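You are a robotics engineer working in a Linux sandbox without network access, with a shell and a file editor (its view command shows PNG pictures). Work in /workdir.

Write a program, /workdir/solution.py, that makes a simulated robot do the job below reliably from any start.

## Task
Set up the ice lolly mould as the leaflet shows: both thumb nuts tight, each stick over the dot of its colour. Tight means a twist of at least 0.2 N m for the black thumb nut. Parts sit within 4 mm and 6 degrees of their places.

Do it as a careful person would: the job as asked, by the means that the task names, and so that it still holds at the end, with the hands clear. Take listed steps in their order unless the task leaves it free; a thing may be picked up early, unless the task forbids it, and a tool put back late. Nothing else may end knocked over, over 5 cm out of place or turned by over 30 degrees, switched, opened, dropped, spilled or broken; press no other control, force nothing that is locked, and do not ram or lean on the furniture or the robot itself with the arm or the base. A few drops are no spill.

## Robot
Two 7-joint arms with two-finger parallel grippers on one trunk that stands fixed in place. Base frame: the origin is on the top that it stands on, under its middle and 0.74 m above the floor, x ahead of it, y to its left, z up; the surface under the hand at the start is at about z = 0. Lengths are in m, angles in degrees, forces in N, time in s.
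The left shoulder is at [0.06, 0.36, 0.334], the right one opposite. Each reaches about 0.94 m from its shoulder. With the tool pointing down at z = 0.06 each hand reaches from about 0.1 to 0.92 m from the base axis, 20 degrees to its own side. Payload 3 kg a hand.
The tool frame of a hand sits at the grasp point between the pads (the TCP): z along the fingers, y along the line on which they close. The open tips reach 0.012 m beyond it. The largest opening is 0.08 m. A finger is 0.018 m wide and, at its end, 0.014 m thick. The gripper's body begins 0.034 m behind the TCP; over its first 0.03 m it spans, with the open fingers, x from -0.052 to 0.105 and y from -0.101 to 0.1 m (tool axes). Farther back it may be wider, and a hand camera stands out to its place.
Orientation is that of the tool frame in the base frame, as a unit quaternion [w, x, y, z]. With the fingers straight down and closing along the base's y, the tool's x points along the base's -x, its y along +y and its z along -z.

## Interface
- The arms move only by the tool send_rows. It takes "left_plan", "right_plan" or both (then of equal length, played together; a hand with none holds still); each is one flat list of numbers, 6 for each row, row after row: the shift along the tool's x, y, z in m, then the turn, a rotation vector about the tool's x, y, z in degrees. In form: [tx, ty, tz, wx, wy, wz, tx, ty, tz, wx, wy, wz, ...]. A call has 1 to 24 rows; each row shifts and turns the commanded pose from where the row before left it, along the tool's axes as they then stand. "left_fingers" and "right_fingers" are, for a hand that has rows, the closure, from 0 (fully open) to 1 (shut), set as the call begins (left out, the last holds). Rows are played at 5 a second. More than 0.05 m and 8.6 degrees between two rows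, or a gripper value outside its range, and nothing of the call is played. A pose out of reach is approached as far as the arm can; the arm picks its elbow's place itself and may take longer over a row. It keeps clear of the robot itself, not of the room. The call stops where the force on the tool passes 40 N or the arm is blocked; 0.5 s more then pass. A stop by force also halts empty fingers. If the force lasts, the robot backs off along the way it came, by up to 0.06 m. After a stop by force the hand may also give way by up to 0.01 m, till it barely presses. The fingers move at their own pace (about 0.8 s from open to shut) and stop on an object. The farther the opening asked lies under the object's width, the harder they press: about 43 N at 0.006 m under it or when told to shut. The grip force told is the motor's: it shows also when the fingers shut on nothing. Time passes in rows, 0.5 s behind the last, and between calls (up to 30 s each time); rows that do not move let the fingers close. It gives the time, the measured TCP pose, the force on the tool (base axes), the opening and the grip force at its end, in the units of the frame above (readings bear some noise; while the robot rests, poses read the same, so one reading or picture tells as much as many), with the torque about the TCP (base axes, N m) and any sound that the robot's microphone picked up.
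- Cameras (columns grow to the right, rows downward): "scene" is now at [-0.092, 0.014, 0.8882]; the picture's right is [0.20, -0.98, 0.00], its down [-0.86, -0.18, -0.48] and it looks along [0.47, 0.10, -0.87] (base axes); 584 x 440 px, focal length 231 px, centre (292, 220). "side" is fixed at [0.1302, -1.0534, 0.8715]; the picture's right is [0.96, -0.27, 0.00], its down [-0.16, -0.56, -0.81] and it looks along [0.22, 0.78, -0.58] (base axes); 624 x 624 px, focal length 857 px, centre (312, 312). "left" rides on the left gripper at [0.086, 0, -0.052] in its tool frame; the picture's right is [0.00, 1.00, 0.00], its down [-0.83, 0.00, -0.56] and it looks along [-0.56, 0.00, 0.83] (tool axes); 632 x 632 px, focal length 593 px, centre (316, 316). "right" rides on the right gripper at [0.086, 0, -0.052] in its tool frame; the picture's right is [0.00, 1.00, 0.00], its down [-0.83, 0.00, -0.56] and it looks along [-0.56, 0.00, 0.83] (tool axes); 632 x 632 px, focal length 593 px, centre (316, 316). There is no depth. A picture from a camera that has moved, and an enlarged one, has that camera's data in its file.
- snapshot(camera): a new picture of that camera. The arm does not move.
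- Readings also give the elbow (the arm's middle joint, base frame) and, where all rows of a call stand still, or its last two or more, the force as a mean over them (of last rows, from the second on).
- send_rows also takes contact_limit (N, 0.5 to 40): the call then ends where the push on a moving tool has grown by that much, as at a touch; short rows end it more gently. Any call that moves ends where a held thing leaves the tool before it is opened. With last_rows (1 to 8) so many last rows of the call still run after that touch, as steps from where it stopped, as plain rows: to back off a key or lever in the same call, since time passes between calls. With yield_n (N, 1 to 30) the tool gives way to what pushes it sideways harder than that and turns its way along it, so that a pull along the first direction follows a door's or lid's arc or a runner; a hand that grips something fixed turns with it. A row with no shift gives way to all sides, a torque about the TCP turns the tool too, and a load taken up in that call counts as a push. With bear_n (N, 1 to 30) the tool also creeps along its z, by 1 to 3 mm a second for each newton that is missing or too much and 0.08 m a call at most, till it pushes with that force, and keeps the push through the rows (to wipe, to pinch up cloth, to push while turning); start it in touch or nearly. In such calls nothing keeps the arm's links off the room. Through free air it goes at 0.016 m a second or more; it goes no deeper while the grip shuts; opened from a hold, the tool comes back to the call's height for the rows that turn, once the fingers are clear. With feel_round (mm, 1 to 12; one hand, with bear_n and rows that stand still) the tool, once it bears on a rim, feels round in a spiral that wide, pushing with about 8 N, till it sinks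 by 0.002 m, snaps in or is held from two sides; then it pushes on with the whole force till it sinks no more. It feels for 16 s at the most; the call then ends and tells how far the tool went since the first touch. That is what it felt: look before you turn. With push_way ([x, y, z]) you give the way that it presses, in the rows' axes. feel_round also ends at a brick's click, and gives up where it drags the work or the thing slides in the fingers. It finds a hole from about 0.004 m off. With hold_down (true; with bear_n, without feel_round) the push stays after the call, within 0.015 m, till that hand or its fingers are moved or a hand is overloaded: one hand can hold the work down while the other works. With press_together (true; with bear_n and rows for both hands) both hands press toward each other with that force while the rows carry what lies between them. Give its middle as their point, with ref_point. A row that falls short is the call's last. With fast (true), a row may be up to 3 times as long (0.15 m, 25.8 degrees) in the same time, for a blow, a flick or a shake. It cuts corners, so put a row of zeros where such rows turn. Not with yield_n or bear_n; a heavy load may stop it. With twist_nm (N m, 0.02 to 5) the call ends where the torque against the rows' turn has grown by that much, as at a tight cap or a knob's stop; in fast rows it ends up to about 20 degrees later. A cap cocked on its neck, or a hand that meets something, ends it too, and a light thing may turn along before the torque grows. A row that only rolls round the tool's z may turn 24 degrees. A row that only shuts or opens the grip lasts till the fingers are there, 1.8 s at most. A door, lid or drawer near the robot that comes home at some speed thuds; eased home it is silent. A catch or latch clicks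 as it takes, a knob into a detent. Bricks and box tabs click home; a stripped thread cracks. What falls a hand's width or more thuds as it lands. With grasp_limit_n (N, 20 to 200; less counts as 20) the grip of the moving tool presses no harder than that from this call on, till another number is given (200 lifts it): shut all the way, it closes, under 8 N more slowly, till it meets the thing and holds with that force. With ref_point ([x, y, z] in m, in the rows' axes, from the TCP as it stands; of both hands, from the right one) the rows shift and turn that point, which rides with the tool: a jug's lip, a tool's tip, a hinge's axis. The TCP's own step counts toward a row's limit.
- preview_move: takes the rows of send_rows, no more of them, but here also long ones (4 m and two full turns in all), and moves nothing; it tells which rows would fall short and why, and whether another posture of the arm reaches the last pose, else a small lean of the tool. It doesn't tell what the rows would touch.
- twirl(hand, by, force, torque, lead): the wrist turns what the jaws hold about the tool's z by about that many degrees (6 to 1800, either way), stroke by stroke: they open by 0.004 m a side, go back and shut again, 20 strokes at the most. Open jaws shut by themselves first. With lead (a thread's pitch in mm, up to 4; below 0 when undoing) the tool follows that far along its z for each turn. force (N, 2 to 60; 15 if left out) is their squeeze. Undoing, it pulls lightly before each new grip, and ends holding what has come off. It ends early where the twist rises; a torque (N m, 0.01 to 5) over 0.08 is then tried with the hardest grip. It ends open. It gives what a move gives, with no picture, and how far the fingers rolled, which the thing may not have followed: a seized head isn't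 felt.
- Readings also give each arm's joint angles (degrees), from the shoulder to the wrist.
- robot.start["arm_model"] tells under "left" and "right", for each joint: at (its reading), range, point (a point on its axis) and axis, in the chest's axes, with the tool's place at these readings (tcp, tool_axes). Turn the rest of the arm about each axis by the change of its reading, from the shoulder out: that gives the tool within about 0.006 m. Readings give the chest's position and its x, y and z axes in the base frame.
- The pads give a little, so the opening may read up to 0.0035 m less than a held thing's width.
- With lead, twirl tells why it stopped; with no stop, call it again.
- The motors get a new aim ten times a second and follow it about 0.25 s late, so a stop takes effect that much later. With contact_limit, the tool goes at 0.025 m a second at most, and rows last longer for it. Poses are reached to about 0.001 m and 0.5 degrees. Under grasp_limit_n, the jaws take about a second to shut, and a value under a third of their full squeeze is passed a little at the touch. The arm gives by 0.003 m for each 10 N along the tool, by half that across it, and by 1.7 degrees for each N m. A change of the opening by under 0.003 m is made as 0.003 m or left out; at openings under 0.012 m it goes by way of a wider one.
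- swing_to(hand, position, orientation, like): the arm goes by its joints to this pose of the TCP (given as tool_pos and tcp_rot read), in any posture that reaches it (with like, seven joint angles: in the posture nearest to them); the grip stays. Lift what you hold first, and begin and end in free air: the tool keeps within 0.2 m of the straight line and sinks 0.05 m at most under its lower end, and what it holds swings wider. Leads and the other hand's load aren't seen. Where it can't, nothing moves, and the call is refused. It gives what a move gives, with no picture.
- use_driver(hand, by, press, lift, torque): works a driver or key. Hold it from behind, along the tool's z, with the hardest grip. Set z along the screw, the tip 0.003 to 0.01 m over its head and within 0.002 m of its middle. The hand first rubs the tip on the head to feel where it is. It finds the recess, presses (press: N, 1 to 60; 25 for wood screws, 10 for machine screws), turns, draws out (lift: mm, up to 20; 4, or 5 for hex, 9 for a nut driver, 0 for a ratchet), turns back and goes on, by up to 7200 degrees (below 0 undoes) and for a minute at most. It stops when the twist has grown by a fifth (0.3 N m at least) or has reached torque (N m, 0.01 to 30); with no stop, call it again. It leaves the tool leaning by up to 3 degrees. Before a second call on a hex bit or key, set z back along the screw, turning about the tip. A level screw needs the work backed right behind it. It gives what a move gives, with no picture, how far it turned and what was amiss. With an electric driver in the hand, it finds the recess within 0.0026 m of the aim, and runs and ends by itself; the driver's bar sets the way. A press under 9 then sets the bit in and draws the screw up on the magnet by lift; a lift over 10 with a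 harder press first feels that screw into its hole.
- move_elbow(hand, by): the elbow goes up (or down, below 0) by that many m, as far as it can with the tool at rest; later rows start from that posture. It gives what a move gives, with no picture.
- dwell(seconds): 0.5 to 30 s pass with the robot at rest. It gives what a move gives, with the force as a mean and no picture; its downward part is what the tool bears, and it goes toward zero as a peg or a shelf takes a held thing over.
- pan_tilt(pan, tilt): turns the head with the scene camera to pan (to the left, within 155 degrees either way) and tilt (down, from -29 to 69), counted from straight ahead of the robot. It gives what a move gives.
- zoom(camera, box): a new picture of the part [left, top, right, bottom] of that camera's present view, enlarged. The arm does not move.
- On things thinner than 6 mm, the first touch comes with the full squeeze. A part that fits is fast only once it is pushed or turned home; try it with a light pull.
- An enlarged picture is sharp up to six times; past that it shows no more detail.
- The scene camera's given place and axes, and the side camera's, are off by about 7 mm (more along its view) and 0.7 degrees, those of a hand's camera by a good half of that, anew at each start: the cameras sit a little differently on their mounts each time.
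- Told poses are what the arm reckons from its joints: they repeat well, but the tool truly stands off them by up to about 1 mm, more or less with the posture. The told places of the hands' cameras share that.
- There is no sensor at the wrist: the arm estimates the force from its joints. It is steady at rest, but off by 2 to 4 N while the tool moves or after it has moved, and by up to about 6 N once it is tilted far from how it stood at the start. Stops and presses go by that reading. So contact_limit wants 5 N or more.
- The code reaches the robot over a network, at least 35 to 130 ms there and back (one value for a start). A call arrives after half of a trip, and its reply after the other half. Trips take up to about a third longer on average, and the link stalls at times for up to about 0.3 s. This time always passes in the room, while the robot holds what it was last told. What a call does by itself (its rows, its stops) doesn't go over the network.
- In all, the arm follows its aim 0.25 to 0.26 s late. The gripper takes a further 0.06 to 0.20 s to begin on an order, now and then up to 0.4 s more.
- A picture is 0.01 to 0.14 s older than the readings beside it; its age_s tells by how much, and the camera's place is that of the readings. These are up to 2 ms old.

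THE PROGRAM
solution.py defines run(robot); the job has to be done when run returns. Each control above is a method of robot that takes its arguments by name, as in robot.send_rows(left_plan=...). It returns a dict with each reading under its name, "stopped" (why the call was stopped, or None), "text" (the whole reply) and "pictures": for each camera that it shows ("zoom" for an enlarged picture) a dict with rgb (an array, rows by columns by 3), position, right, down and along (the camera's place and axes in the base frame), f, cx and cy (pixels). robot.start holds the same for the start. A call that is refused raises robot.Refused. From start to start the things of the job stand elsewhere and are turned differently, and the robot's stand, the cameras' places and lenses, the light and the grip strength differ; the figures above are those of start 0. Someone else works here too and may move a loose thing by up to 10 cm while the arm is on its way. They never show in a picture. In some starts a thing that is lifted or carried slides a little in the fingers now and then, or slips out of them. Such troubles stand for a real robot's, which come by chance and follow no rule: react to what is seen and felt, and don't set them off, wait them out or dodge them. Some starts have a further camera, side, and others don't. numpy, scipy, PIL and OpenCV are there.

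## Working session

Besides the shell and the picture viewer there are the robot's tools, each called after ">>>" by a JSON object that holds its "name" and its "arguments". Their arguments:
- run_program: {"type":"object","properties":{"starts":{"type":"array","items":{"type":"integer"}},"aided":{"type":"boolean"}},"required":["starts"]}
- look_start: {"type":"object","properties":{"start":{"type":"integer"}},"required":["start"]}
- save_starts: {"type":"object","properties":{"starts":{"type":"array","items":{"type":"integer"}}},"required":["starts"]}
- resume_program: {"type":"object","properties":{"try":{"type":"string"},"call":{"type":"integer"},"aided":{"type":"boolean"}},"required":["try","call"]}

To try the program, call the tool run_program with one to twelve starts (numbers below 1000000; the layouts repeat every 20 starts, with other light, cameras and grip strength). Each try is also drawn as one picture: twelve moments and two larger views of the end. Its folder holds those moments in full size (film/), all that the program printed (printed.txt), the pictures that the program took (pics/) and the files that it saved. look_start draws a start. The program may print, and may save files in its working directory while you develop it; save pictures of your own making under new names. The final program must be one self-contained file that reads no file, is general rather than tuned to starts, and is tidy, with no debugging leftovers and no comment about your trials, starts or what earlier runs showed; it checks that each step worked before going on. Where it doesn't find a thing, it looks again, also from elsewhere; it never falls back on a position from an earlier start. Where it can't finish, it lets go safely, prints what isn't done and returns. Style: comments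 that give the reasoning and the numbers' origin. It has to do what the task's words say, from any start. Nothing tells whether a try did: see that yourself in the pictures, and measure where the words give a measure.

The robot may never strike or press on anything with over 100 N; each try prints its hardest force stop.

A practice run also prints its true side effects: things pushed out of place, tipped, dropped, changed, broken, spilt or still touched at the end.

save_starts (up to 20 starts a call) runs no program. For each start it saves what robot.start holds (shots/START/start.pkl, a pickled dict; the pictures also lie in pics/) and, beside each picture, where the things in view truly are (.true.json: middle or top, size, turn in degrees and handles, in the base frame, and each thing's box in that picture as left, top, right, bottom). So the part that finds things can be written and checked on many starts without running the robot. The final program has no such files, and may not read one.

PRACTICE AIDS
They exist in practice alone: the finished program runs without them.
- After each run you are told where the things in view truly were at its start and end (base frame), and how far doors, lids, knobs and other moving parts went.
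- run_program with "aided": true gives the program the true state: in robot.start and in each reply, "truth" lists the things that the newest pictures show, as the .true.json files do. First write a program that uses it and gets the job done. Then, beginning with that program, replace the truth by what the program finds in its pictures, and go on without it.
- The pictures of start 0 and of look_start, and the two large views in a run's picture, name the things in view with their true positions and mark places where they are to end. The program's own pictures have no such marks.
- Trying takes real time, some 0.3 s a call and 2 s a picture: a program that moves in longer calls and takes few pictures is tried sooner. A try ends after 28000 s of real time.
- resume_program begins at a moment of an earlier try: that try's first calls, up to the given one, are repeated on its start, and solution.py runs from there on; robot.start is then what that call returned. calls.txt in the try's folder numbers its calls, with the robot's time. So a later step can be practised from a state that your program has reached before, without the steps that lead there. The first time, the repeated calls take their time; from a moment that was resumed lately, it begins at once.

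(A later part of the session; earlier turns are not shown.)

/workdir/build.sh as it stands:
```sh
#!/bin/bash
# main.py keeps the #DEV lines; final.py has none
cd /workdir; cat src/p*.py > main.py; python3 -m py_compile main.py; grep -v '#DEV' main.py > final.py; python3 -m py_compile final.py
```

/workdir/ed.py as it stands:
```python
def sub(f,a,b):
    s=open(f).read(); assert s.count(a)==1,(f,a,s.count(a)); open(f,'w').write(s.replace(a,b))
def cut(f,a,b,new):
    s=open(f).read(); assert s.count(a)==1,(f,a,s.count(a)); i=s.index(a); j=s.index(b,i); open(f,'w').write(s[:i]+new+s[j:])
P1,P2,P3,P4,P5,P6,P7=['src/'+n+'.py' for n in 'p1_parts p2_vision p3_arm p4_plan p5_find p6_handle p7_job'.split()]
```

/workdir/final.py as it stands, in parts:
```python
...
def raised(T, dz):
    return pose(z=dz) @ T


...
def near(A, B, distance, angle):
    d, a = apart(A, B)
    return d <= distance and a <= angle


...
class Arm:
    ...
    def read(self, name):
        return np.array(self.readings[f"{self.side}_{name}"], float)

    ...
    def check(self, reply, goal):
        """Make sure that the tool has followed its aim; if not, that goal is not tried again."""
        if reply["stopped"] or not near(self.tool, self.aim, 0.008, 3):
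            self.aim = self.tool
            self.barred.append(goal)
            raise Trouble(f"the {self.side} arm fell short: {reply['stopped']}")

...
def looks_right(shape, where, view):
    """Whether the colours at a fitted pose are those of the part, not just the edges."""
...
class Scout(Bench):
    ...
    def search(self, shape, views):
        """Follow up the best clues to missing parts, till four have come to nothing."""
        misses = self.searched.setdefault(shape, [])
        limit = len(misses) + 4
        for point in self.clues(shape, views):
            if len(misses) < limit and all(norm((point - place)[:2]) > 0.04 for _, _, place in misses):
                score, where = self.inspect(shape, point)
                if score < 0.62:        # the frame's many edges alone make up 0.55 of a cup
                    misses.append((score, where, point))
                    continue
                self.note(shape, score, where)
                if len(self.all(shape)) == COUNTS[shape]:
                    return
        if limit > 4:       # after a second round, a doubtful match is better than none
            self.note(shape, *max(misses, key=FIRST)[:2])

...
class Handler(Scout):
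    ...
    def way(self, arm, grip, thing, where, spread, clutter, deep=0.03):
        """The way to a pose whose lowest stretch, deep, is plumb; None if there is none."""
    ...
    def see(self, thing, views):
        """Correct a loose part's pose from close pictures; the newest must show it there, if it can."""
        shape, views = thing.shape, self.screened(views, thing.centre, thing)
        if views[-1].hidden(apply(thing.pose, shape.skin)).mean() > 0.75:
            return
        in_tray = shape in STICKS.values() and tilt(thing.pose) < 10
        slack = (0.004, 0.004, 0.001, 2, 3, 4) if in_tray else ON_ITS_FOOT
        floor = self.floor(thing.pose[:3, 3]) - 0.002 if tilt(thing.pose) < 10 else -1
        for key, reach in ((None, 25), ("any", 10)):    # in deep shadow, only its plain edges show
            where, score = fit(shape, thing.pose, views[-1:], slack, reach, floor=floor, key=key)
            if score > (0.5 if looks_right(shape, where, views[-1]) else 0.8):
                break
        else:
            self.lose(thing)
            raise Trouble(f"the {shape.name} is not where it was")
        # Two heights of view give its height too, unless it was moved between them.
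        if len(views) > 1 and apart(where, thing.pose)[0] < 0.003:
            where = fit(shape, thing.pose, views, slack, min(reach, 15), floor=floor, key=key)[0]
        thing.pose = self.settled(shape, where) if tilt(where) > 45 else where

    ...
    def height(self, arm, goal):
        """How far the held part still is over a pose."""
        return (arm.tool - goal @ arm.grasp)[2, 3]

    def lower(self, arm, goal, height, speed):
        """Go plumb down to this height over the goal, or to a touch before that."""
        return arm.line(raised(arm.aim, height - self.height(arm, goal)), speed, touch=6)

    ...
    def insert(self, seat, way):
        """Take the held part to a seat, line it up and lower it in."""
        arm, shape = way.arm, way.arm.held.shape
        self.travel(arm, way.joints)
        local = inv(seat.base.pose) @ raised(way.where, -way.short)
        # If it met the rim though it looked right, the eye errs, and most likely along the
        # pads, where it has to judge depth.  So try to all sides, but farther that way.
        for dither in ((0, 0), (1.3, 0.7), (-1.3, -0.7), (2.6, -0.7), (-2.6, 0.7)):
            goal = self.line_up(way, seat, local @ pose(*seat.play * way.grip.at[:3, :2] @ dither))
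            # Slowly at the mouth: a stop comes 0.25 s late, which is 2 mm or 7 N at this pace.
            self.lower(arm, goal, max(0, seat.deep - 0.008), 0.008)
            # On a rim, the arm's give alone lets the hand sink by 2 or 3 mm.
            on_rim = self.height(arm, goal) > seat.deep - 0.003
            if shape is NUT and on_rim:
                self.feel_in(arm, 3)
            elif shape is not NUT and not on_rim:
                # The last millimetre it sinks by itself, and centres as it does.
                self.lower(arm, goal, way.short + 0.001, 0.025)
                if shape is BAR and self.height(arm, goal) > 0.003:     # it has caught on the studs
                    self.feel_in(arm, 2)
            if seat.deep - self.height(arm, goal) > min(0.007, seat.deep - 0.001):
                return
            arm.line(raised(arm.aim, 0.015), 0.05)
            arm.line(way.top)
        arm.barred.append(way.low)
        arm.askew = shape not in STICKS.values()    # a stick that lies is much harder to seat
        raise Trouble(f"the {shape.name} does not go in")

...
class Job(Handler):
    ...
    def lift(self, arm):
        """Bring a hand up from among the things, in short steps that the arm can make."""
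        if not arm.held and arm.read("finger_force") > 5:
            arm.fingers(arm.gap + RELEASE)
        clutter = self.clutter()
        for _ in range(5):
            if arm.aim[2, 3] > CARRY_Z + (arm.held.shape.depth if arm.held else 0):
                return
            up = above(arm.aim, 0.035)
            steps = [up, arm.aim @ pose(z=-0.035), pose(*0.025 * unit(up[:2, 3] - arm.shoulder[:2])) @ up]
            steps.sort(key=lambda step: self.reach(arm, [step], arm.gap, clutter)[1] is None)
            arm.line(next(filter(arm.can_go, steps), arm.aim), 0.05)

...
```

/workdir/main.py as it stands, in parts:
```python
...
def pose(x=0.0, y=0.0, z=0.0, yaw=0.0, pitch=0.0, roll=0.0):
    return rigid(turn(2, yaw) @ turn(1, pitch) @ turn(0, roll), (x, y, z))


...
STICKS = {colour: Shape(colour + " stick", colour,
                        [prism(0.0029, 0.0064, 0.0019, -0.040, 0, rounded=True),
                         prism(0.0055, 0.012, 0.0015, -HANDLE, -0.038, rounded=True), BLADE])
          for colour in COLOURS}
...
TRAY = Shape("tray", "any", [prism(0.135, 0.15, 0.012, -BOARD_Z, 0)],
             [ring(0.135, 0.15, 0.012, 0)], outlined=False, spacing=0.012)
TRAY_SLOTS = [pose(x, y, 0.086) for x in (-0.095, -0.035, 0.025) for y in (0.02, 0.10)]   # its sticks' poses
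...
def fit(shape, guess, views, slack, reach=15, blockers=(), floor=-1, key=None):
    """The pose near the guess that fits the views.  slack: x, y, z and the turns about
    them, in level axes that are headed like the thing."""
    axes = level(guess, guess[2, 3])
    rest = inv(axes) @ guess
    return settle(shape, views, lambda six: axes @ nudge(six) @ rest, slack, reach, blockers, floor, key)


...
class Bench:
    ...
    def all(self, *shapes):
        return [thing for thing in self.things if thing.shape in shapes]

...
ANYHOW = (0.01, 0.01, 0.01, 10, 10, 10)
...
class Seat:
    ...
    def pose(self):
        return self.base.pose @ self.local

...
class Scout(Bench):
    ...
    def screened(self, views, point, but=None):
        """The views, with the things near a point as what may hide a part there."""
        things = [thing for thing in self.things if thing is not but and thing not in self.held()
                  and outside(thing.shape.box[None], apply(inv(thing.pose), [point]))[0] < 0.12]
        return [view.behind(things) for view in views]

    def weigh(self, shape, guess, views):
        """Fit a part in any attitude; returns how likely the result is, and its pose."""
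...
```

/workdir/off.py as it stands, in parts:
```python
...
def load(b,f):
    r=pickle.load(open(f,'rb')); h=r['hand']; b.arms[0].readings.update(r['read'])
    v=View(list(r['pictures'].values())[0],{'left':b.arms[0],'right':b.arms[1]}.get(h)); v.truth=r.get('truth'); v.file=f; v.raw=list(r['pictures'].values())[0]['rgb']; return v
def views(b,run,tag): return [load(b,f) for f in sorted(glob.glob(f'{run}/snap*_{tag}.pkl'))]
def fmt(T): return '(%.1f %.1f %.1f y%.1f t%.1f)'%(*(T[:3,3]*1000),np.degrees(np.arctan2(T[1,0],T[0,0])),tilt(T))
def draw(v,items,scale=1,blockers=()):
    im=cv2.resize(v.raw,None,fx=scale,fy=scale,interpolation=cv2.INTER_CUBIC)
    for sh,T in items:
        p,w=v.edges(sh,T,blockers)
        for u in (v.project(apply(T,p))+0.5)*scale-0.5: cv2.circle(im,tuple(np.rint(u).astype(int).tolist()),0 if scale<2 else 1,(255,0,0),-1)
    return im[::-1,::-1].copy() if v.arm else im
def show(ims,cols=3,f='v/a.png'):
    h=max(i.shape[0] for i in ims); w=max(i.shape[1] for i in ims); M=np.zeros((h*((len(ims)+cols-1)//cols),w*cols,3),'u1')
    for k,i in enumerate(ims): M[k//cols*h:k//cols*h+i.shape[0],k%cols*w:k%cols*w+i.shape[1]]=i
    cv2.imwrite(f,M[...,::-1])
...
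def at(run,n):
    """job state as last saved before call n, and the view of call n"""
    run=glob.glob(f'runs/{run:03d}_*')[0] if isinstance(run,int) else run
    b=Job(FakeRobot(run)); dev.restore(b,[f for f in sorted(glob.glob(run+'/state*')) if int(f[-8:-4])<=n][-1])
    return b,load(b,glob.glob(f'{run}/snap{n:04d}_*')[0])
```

```bash
cd /workdir; grep -h "INSPECT.*stick" runs/03*/log.txt | awk '$NF>0.45' | cut -c1-120; cat t19.py 2>/dev/null | head -30; cat off.py
```

```text
INSPECT yellow stick [ 450. -200.   20.] 3 (452.5 -149.8 6.3 y177.8 t98.2) 1.0
INSPECT yellow stick [480. 310.  20.] 3 (429.1 312.4 7.1 y-90.9 t98.4) 0.98
INSPECT yellow stick [263.  76.  20.] 3 (270.3 73.3 99.8 y15.7 t14.7) 0.95
INSPECT yellow stick [119.  86.  20.] 3 (78.7 59.8 3.6 y-28.8 t94.5) 0.93
INSPECT yellow stick [118.  93.  20.] 3 (79.0 59.9 4.0 y-29.9 t94.5) 0.93
INSPECT yellow stick [213. 148.  20.] 3 (171.7 114.5 3.3 y-21.6 t94.5) 0.92
INSPECT yellow stick [330. -30.  20.] 3 (380.7 -30.1 2.8 y-179.4 t94.5) 0.96
INSPECT pink stick [363. 121.  20.] 3 (374.1 89.2 12.0 y30.9 t86.2) 0.77
INSPECT pink stick [356. 137.  20.] 3 (371.7 87.4 2.8 y65.8 t94.8) 0.91
INSPECT pink stick [390. 220.  20.] 3 (416.0 176.9 3.0 y59.8 t94.9) 0.89
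INSPECT yellow stick [ 281. -352.   20.] 3 (234.1 -346.9 23.5 y-150.1 t94.3) 0.97
INSPECT yellow stick [ 270. -220.   20.] 3 (321.9 -219.5 3.0 y135.8 t94.4) 0.95
INSPECT green stick [ 354. -306.   20.] 3 (333.8 -341.1 27.0 y-26.0 t98.5) 0.9
INSPECT green stick [540. 230.  20.] 3 (540.4 279.7 6.7 y-179.8 t98.3) 0.98
INSPECT yellow stick [ 302. -115.   20.] 3 (303.9 -136.1 106.0 y-75.4 t3.7) 0.9
INSPECT green stick [ 341. -262.   20.] 3 (331.6 -257.4 106.0 y99.4 t5.0) 0.61
INSPECT green stick [ 337. -269.   20.] 3 (331.4 -256.0 104.7 y-82.0 t3.2) 0.7
INSPECT yellow stick [480.  50.  47.] 3 (548.3 141.8 3.1 y-149.6 t94.8) 0.96
INSPECT yellow stick [300. 260.  20.] 3 (352.9 260.3 3.2 y172.0 t94.0) 0.92
"""offline helpers"""
import pickle,glob,time,sys,re
from main import *
import main
np.set_printoptions(precision=3,suppress=True,linewidth=170)
def sub(f,a,b):
    s=open(f).read(); assert s.count(a)>=1,(f,a); open(f,'w').write(s.replace(a,b))
class FakeRobot:
    Refused=Exception
    def __init__(s,run): s.start=pickle.load(open(f'{run}/start.pkl','rb'))
def load(b,f):
    r=pickle.load(open(f,'rb')); h=r['hand']; b.arms[0].readings.update(r['read'])
    v=View(list(r['pictures'].values())[0],{'left':b.arms[0],'right':b.arms[1]}.get(h)); v.truth=r.get('truth'); v.file=f; v.raw=list(r['pictures'].values())[0]['rgb']; return v
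def views(b,run,tag): return [load(b,f) for f in sorted(glob.glob(f'{run}/snap*_{tag}.pkl'))]
def fmt(T): return '(%.1f %.1f %.1f y%.1f t%.1f)'%(*(T[:3,3]*1000),np.degrees(np.arctan2(T[1,0],T[0,0])),tilt(T))
def draw(v,items,scale=1,blockers=()):
    im=cv2.resize(v.raw,None,fx=scale,fy=scale,interpolation=cv2.INTER_CUBIC)
    for sh,T in items:
        p,w=v.edges(sh,T,blockers)
        for u in (v.project(apply(T,p))+0.5)*scale-0.5: cv2.circle(im,tuple(np.rint(u).astype(int).tolist()),0 if scale<2 else 1,(255,0,0),-1)
    return im[::-1,::-1].copy() if v.arm else im
def show(ims,cols=3,f='v/a.png'):
    h=max(i.shape[0] for i in ims); w=max(i.shape[1] for i in ims); M=np.zeros((h*((len(ims)+cols-1)//cols),w*cols,3),'u1')
    for k,i in enumerate(ims): M[k//cols*h:k//cols*h+i.shape[0],k%cols*w:k%cols*w+i.shape[1]]=i
    cv2.imwrite(f,M[...,::-1])
def terr(T,truth,name):
    d=[np.array(t['centre'][:2])-T[:2,3] for t in truth if t['name'].endswith(name)]
    return round(1000*min(map(norm,d)),1) if d else None
def resurvey(run):
    """repeat the survey's reckoning on the saved pictures of a run"""
    b=Job(FakeRobot(run)); A=views(b,run,'survey')+views(b,run,'scene')+views(b,run,'frame'); sc=[v for v in A if not v.arm][0]; A=[v for v in A if v.arm]
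    V=[v for v in A if v.tool[2,3]>.45]
    b.things=[Thing(LEAFLET,find_leaflet(sc,V))]
    b.frame=Thing(FRAME,level(best_fit(FRAME,V,pose(),UNCALIBRATED,b.blockers()),0)); b.things.append(b.frame); W=[]
    for a in b.arms[::-1]:
        L=[v for v in A if v.arm is a and v not in V]+[None]*4; b.view_of=lambda *x:L.pop(0)
        W+=b.calibrate(a,[v for v in V if v.arm is a],0)
    b.read_dots(W)
    b.ends=b.table_ends(V); b.find_boards(V); return b,V,sc
import dev
def at(run,n):
    """job state as last saved before call n, and the view of call n"""
    run=glob.glob(f'runs/{run:03d}_*')[0] if isinstance(run,int) else run
    b=Job(FakeRobot(run)); dev.restore(b,[f for f in sorted(glob.glob(run+'/state*')) if int(f[-8:-4])<=n][-1])
    return b,load(b,glob.glob(f'{run}/snap{n:04d}_*')[0])
```

```bash
cd /workdir; export OMP_NUM_THREADS=1; cat > t29.py <<'E'
from off import *
run='runs/033_start140'
for ns,col in (((808,811,814),'green'),):
    b,_=at(run,ns[0]); V=[load(b,glob.glob(f'{run}/snap{n:04d}_*')[0]) for n in ns]
    sh=STICKS[col]; b.things=[t for t in b.things if not(t.shape is sh and t.seat is None)]
    tray=b.all(TRAY)[0]; print(fmt(tray.pose))
    slot=min((tray.pose@s for s in TRAY_SLOTS),key=lambda T:norm(T[:2,3]-(.332,-.257))); print(fmt(slot))
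    S=b.screened(V,slot[:3,3])
    sc,w=b.weigh(sh,slot,S); print('weigh',sc,fmt(w),fit(sh,w,S,ANYHOW,4)[1],[fit(sh,w,[v],ANYHOW,4)[1] for v in S])
    w2,s2=fit(sh,slot,V,(0.005,0.005,0.0005,3,3,3),20,floor=.018); print(fmt(w2),s2)
    show([draw(v,[(sh,w)],2)[332:932,332:932] for v in S])
E
python3 t29.py
```

```text
(307.0 -227.8 20.0 y-75.6 t0.0)
(332.6 -247.0 106.0 y-75.6 t0.0)
weigh 0.7372472273669757 (331.3 -255.2 104.3 y-77.5 t3.6) 0.7937219730941704 [np.float64(1.0), np.float64(1.0), np.float64(1.0)]
(331.7 -257.3 105.8 y-77.6 t5.0) 0.6523605150214592
```

View /workdir/v/a.png

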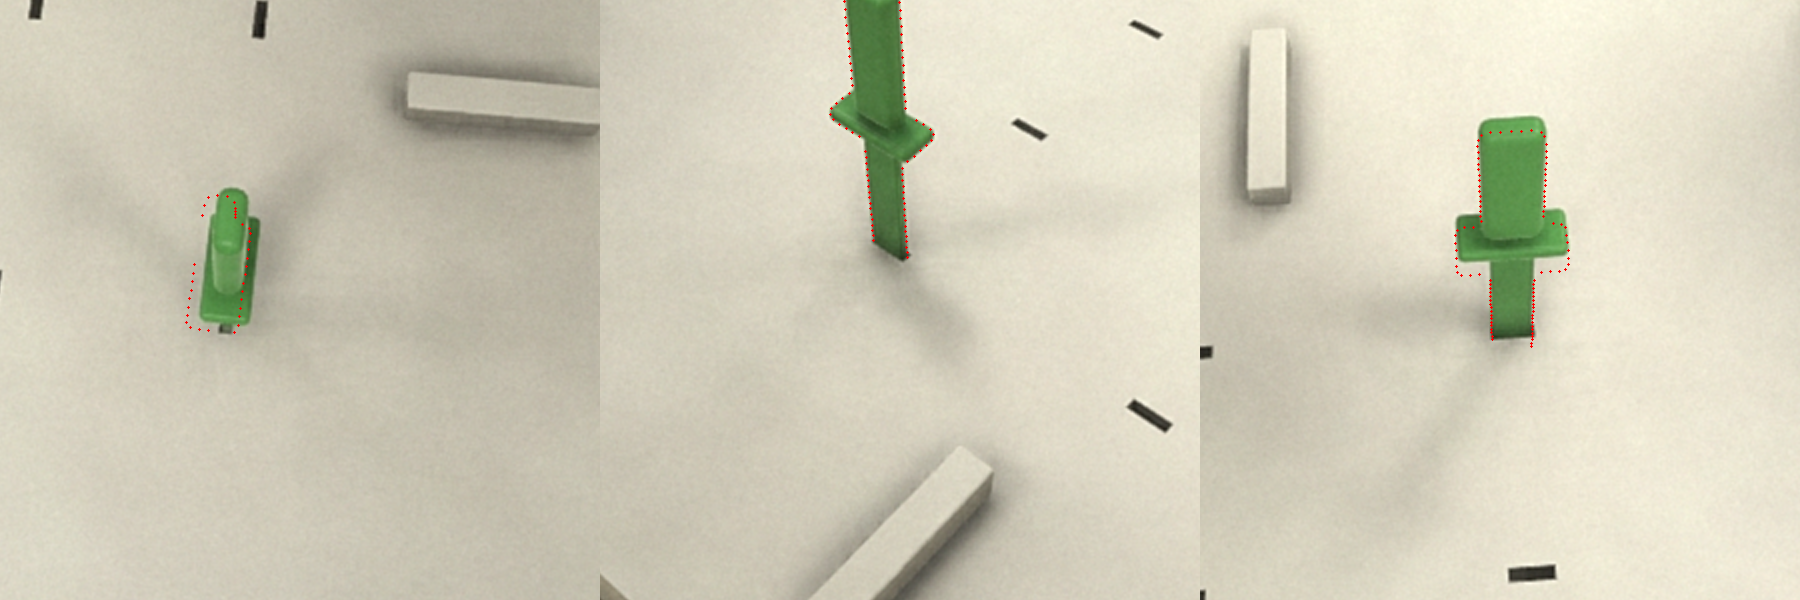

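```bash
cd /workdir; export OMP_NUM_THREADS=1; cat > e2.py <<'E'
from ed import *
sub(P6,'''            if score > (0.5 if looks_right(shape, where, views[-1]) else 0.8):
                break
''','''            # Colours can mislead: seen straight down, a cup's bottom mirrors the light.
            if score > (0.5 if looks_right(shape, where, views[-1])
                        else 0.65 if near(where, thing.pose, 0.003, 5) else 0.8):
                break
''')
sub(P6,'''                # The last millimetre it sinks by itself, and centres as it does.
                self.lower(arm, goal, way.short + 0.001, 0.025)
''','''                # Slowly again at the end, since it may hang lower in the fingers than it seems.
                # The last millimetre it sinks by itself, and centres as it does.
                if self.lower(arm, goal, way.short + 0.01, 0.025):
                    self.lower(arm, goal, way.short + 0.001, 0.008)
''')
sub(P3,'''f"the {self.side} arm fell short: {reply['stopped']}"''','''f"the {self.side} arm fell short: {reply['stopped'] or 'the pose is out of its reach'}"''')
sub(P7,'''if not arm.held and arm.read("finger_force") > 5:''','''if not arm.held and (arm.read("finger_force") > 5 or arm.gap < 0.0015):''')
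sub(P5,'''                if score < 0.62:        # the frame's many edges alone make up 0.55 of a cup
''','''                # The frame's many edges alone make up 0.55 of a cup, but nothing else has a stick's colour.
                if score < (0.52 if shape in STICKS.values() else 0.62):
''')
E
python3 e2.py; ./build.sh; diff final_032.py final.py
```

```text
860c860
<             raise Trouble(f"the {self.side} arm fell short: {reply['stopped']}")
---
>             raise Trouble(f"the {self.side} arm fell short: {reply['stopped'] or 'the pose is out of its reach'}")
1527c1527,1528
<                 if score < 0.62:        # the frame's many edges alone make up 0.55 of a cup
---
>                 # The frame's many edges alone make up 0.55 of a cup, but nothing else has a stick's colour.
>                 if score < (0.52 if shape in STICKS.values() else 0.62):
1839c1840,1842
<             if score > (0.5 if looks_right(shape, where, views[-1]) else 0.8):
---
>             # Colours can mislead: seen straight down, a cup's bottom mirrors the light.
>             if score > (0.5 if looks_right(shape, where, views[-1])
>                         else 0.65 if near(where, thing.pose, 0.003, 5) else 0.8):
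1969a1973
>                 # Slowly again at the end, since it may hang lower in the fingers than it seems.
1971c1975,1976
<                 self.lower(arm, goal, way.short + 0.001, 0.025)
---
>                 if self.lower(arm, goal, way.short + 0.01, 0.025):
>                     self.lower(arm, goal, way.short + 0.001, 0.008)
2466c2471
<         if not arm.held and arm.read("finger_force") > 5:
---
>         if not arm.held and (arm.read("finger_force") > 5 or arm.gap < 0.0015):
```

```bash
cd /workdir; export OMP_NUM_THREADS=1; cat > e2.py <<'E'
from ed import *
sub(P6,'''raised(arm.aim, height - self.height(arm, goal)), speed''','''raised(arm.aim, min(0, height - self.height(arm, goal))), speed''')
E
python3 e2.py; ./build.sh; cp -r src src_034; sed -i "s/^PLAN=.*/PLAN={160:'CN',161:'cs',162:'Cb',163:'nS',164:'CS',165:'bN',166:'NN',167:'Cn',168:'Bs',169:'cN',174:'CC',176:'Ns'}/" sol_drop.py; cp sol_drop.py solution.py
```

```text
(no output)
```

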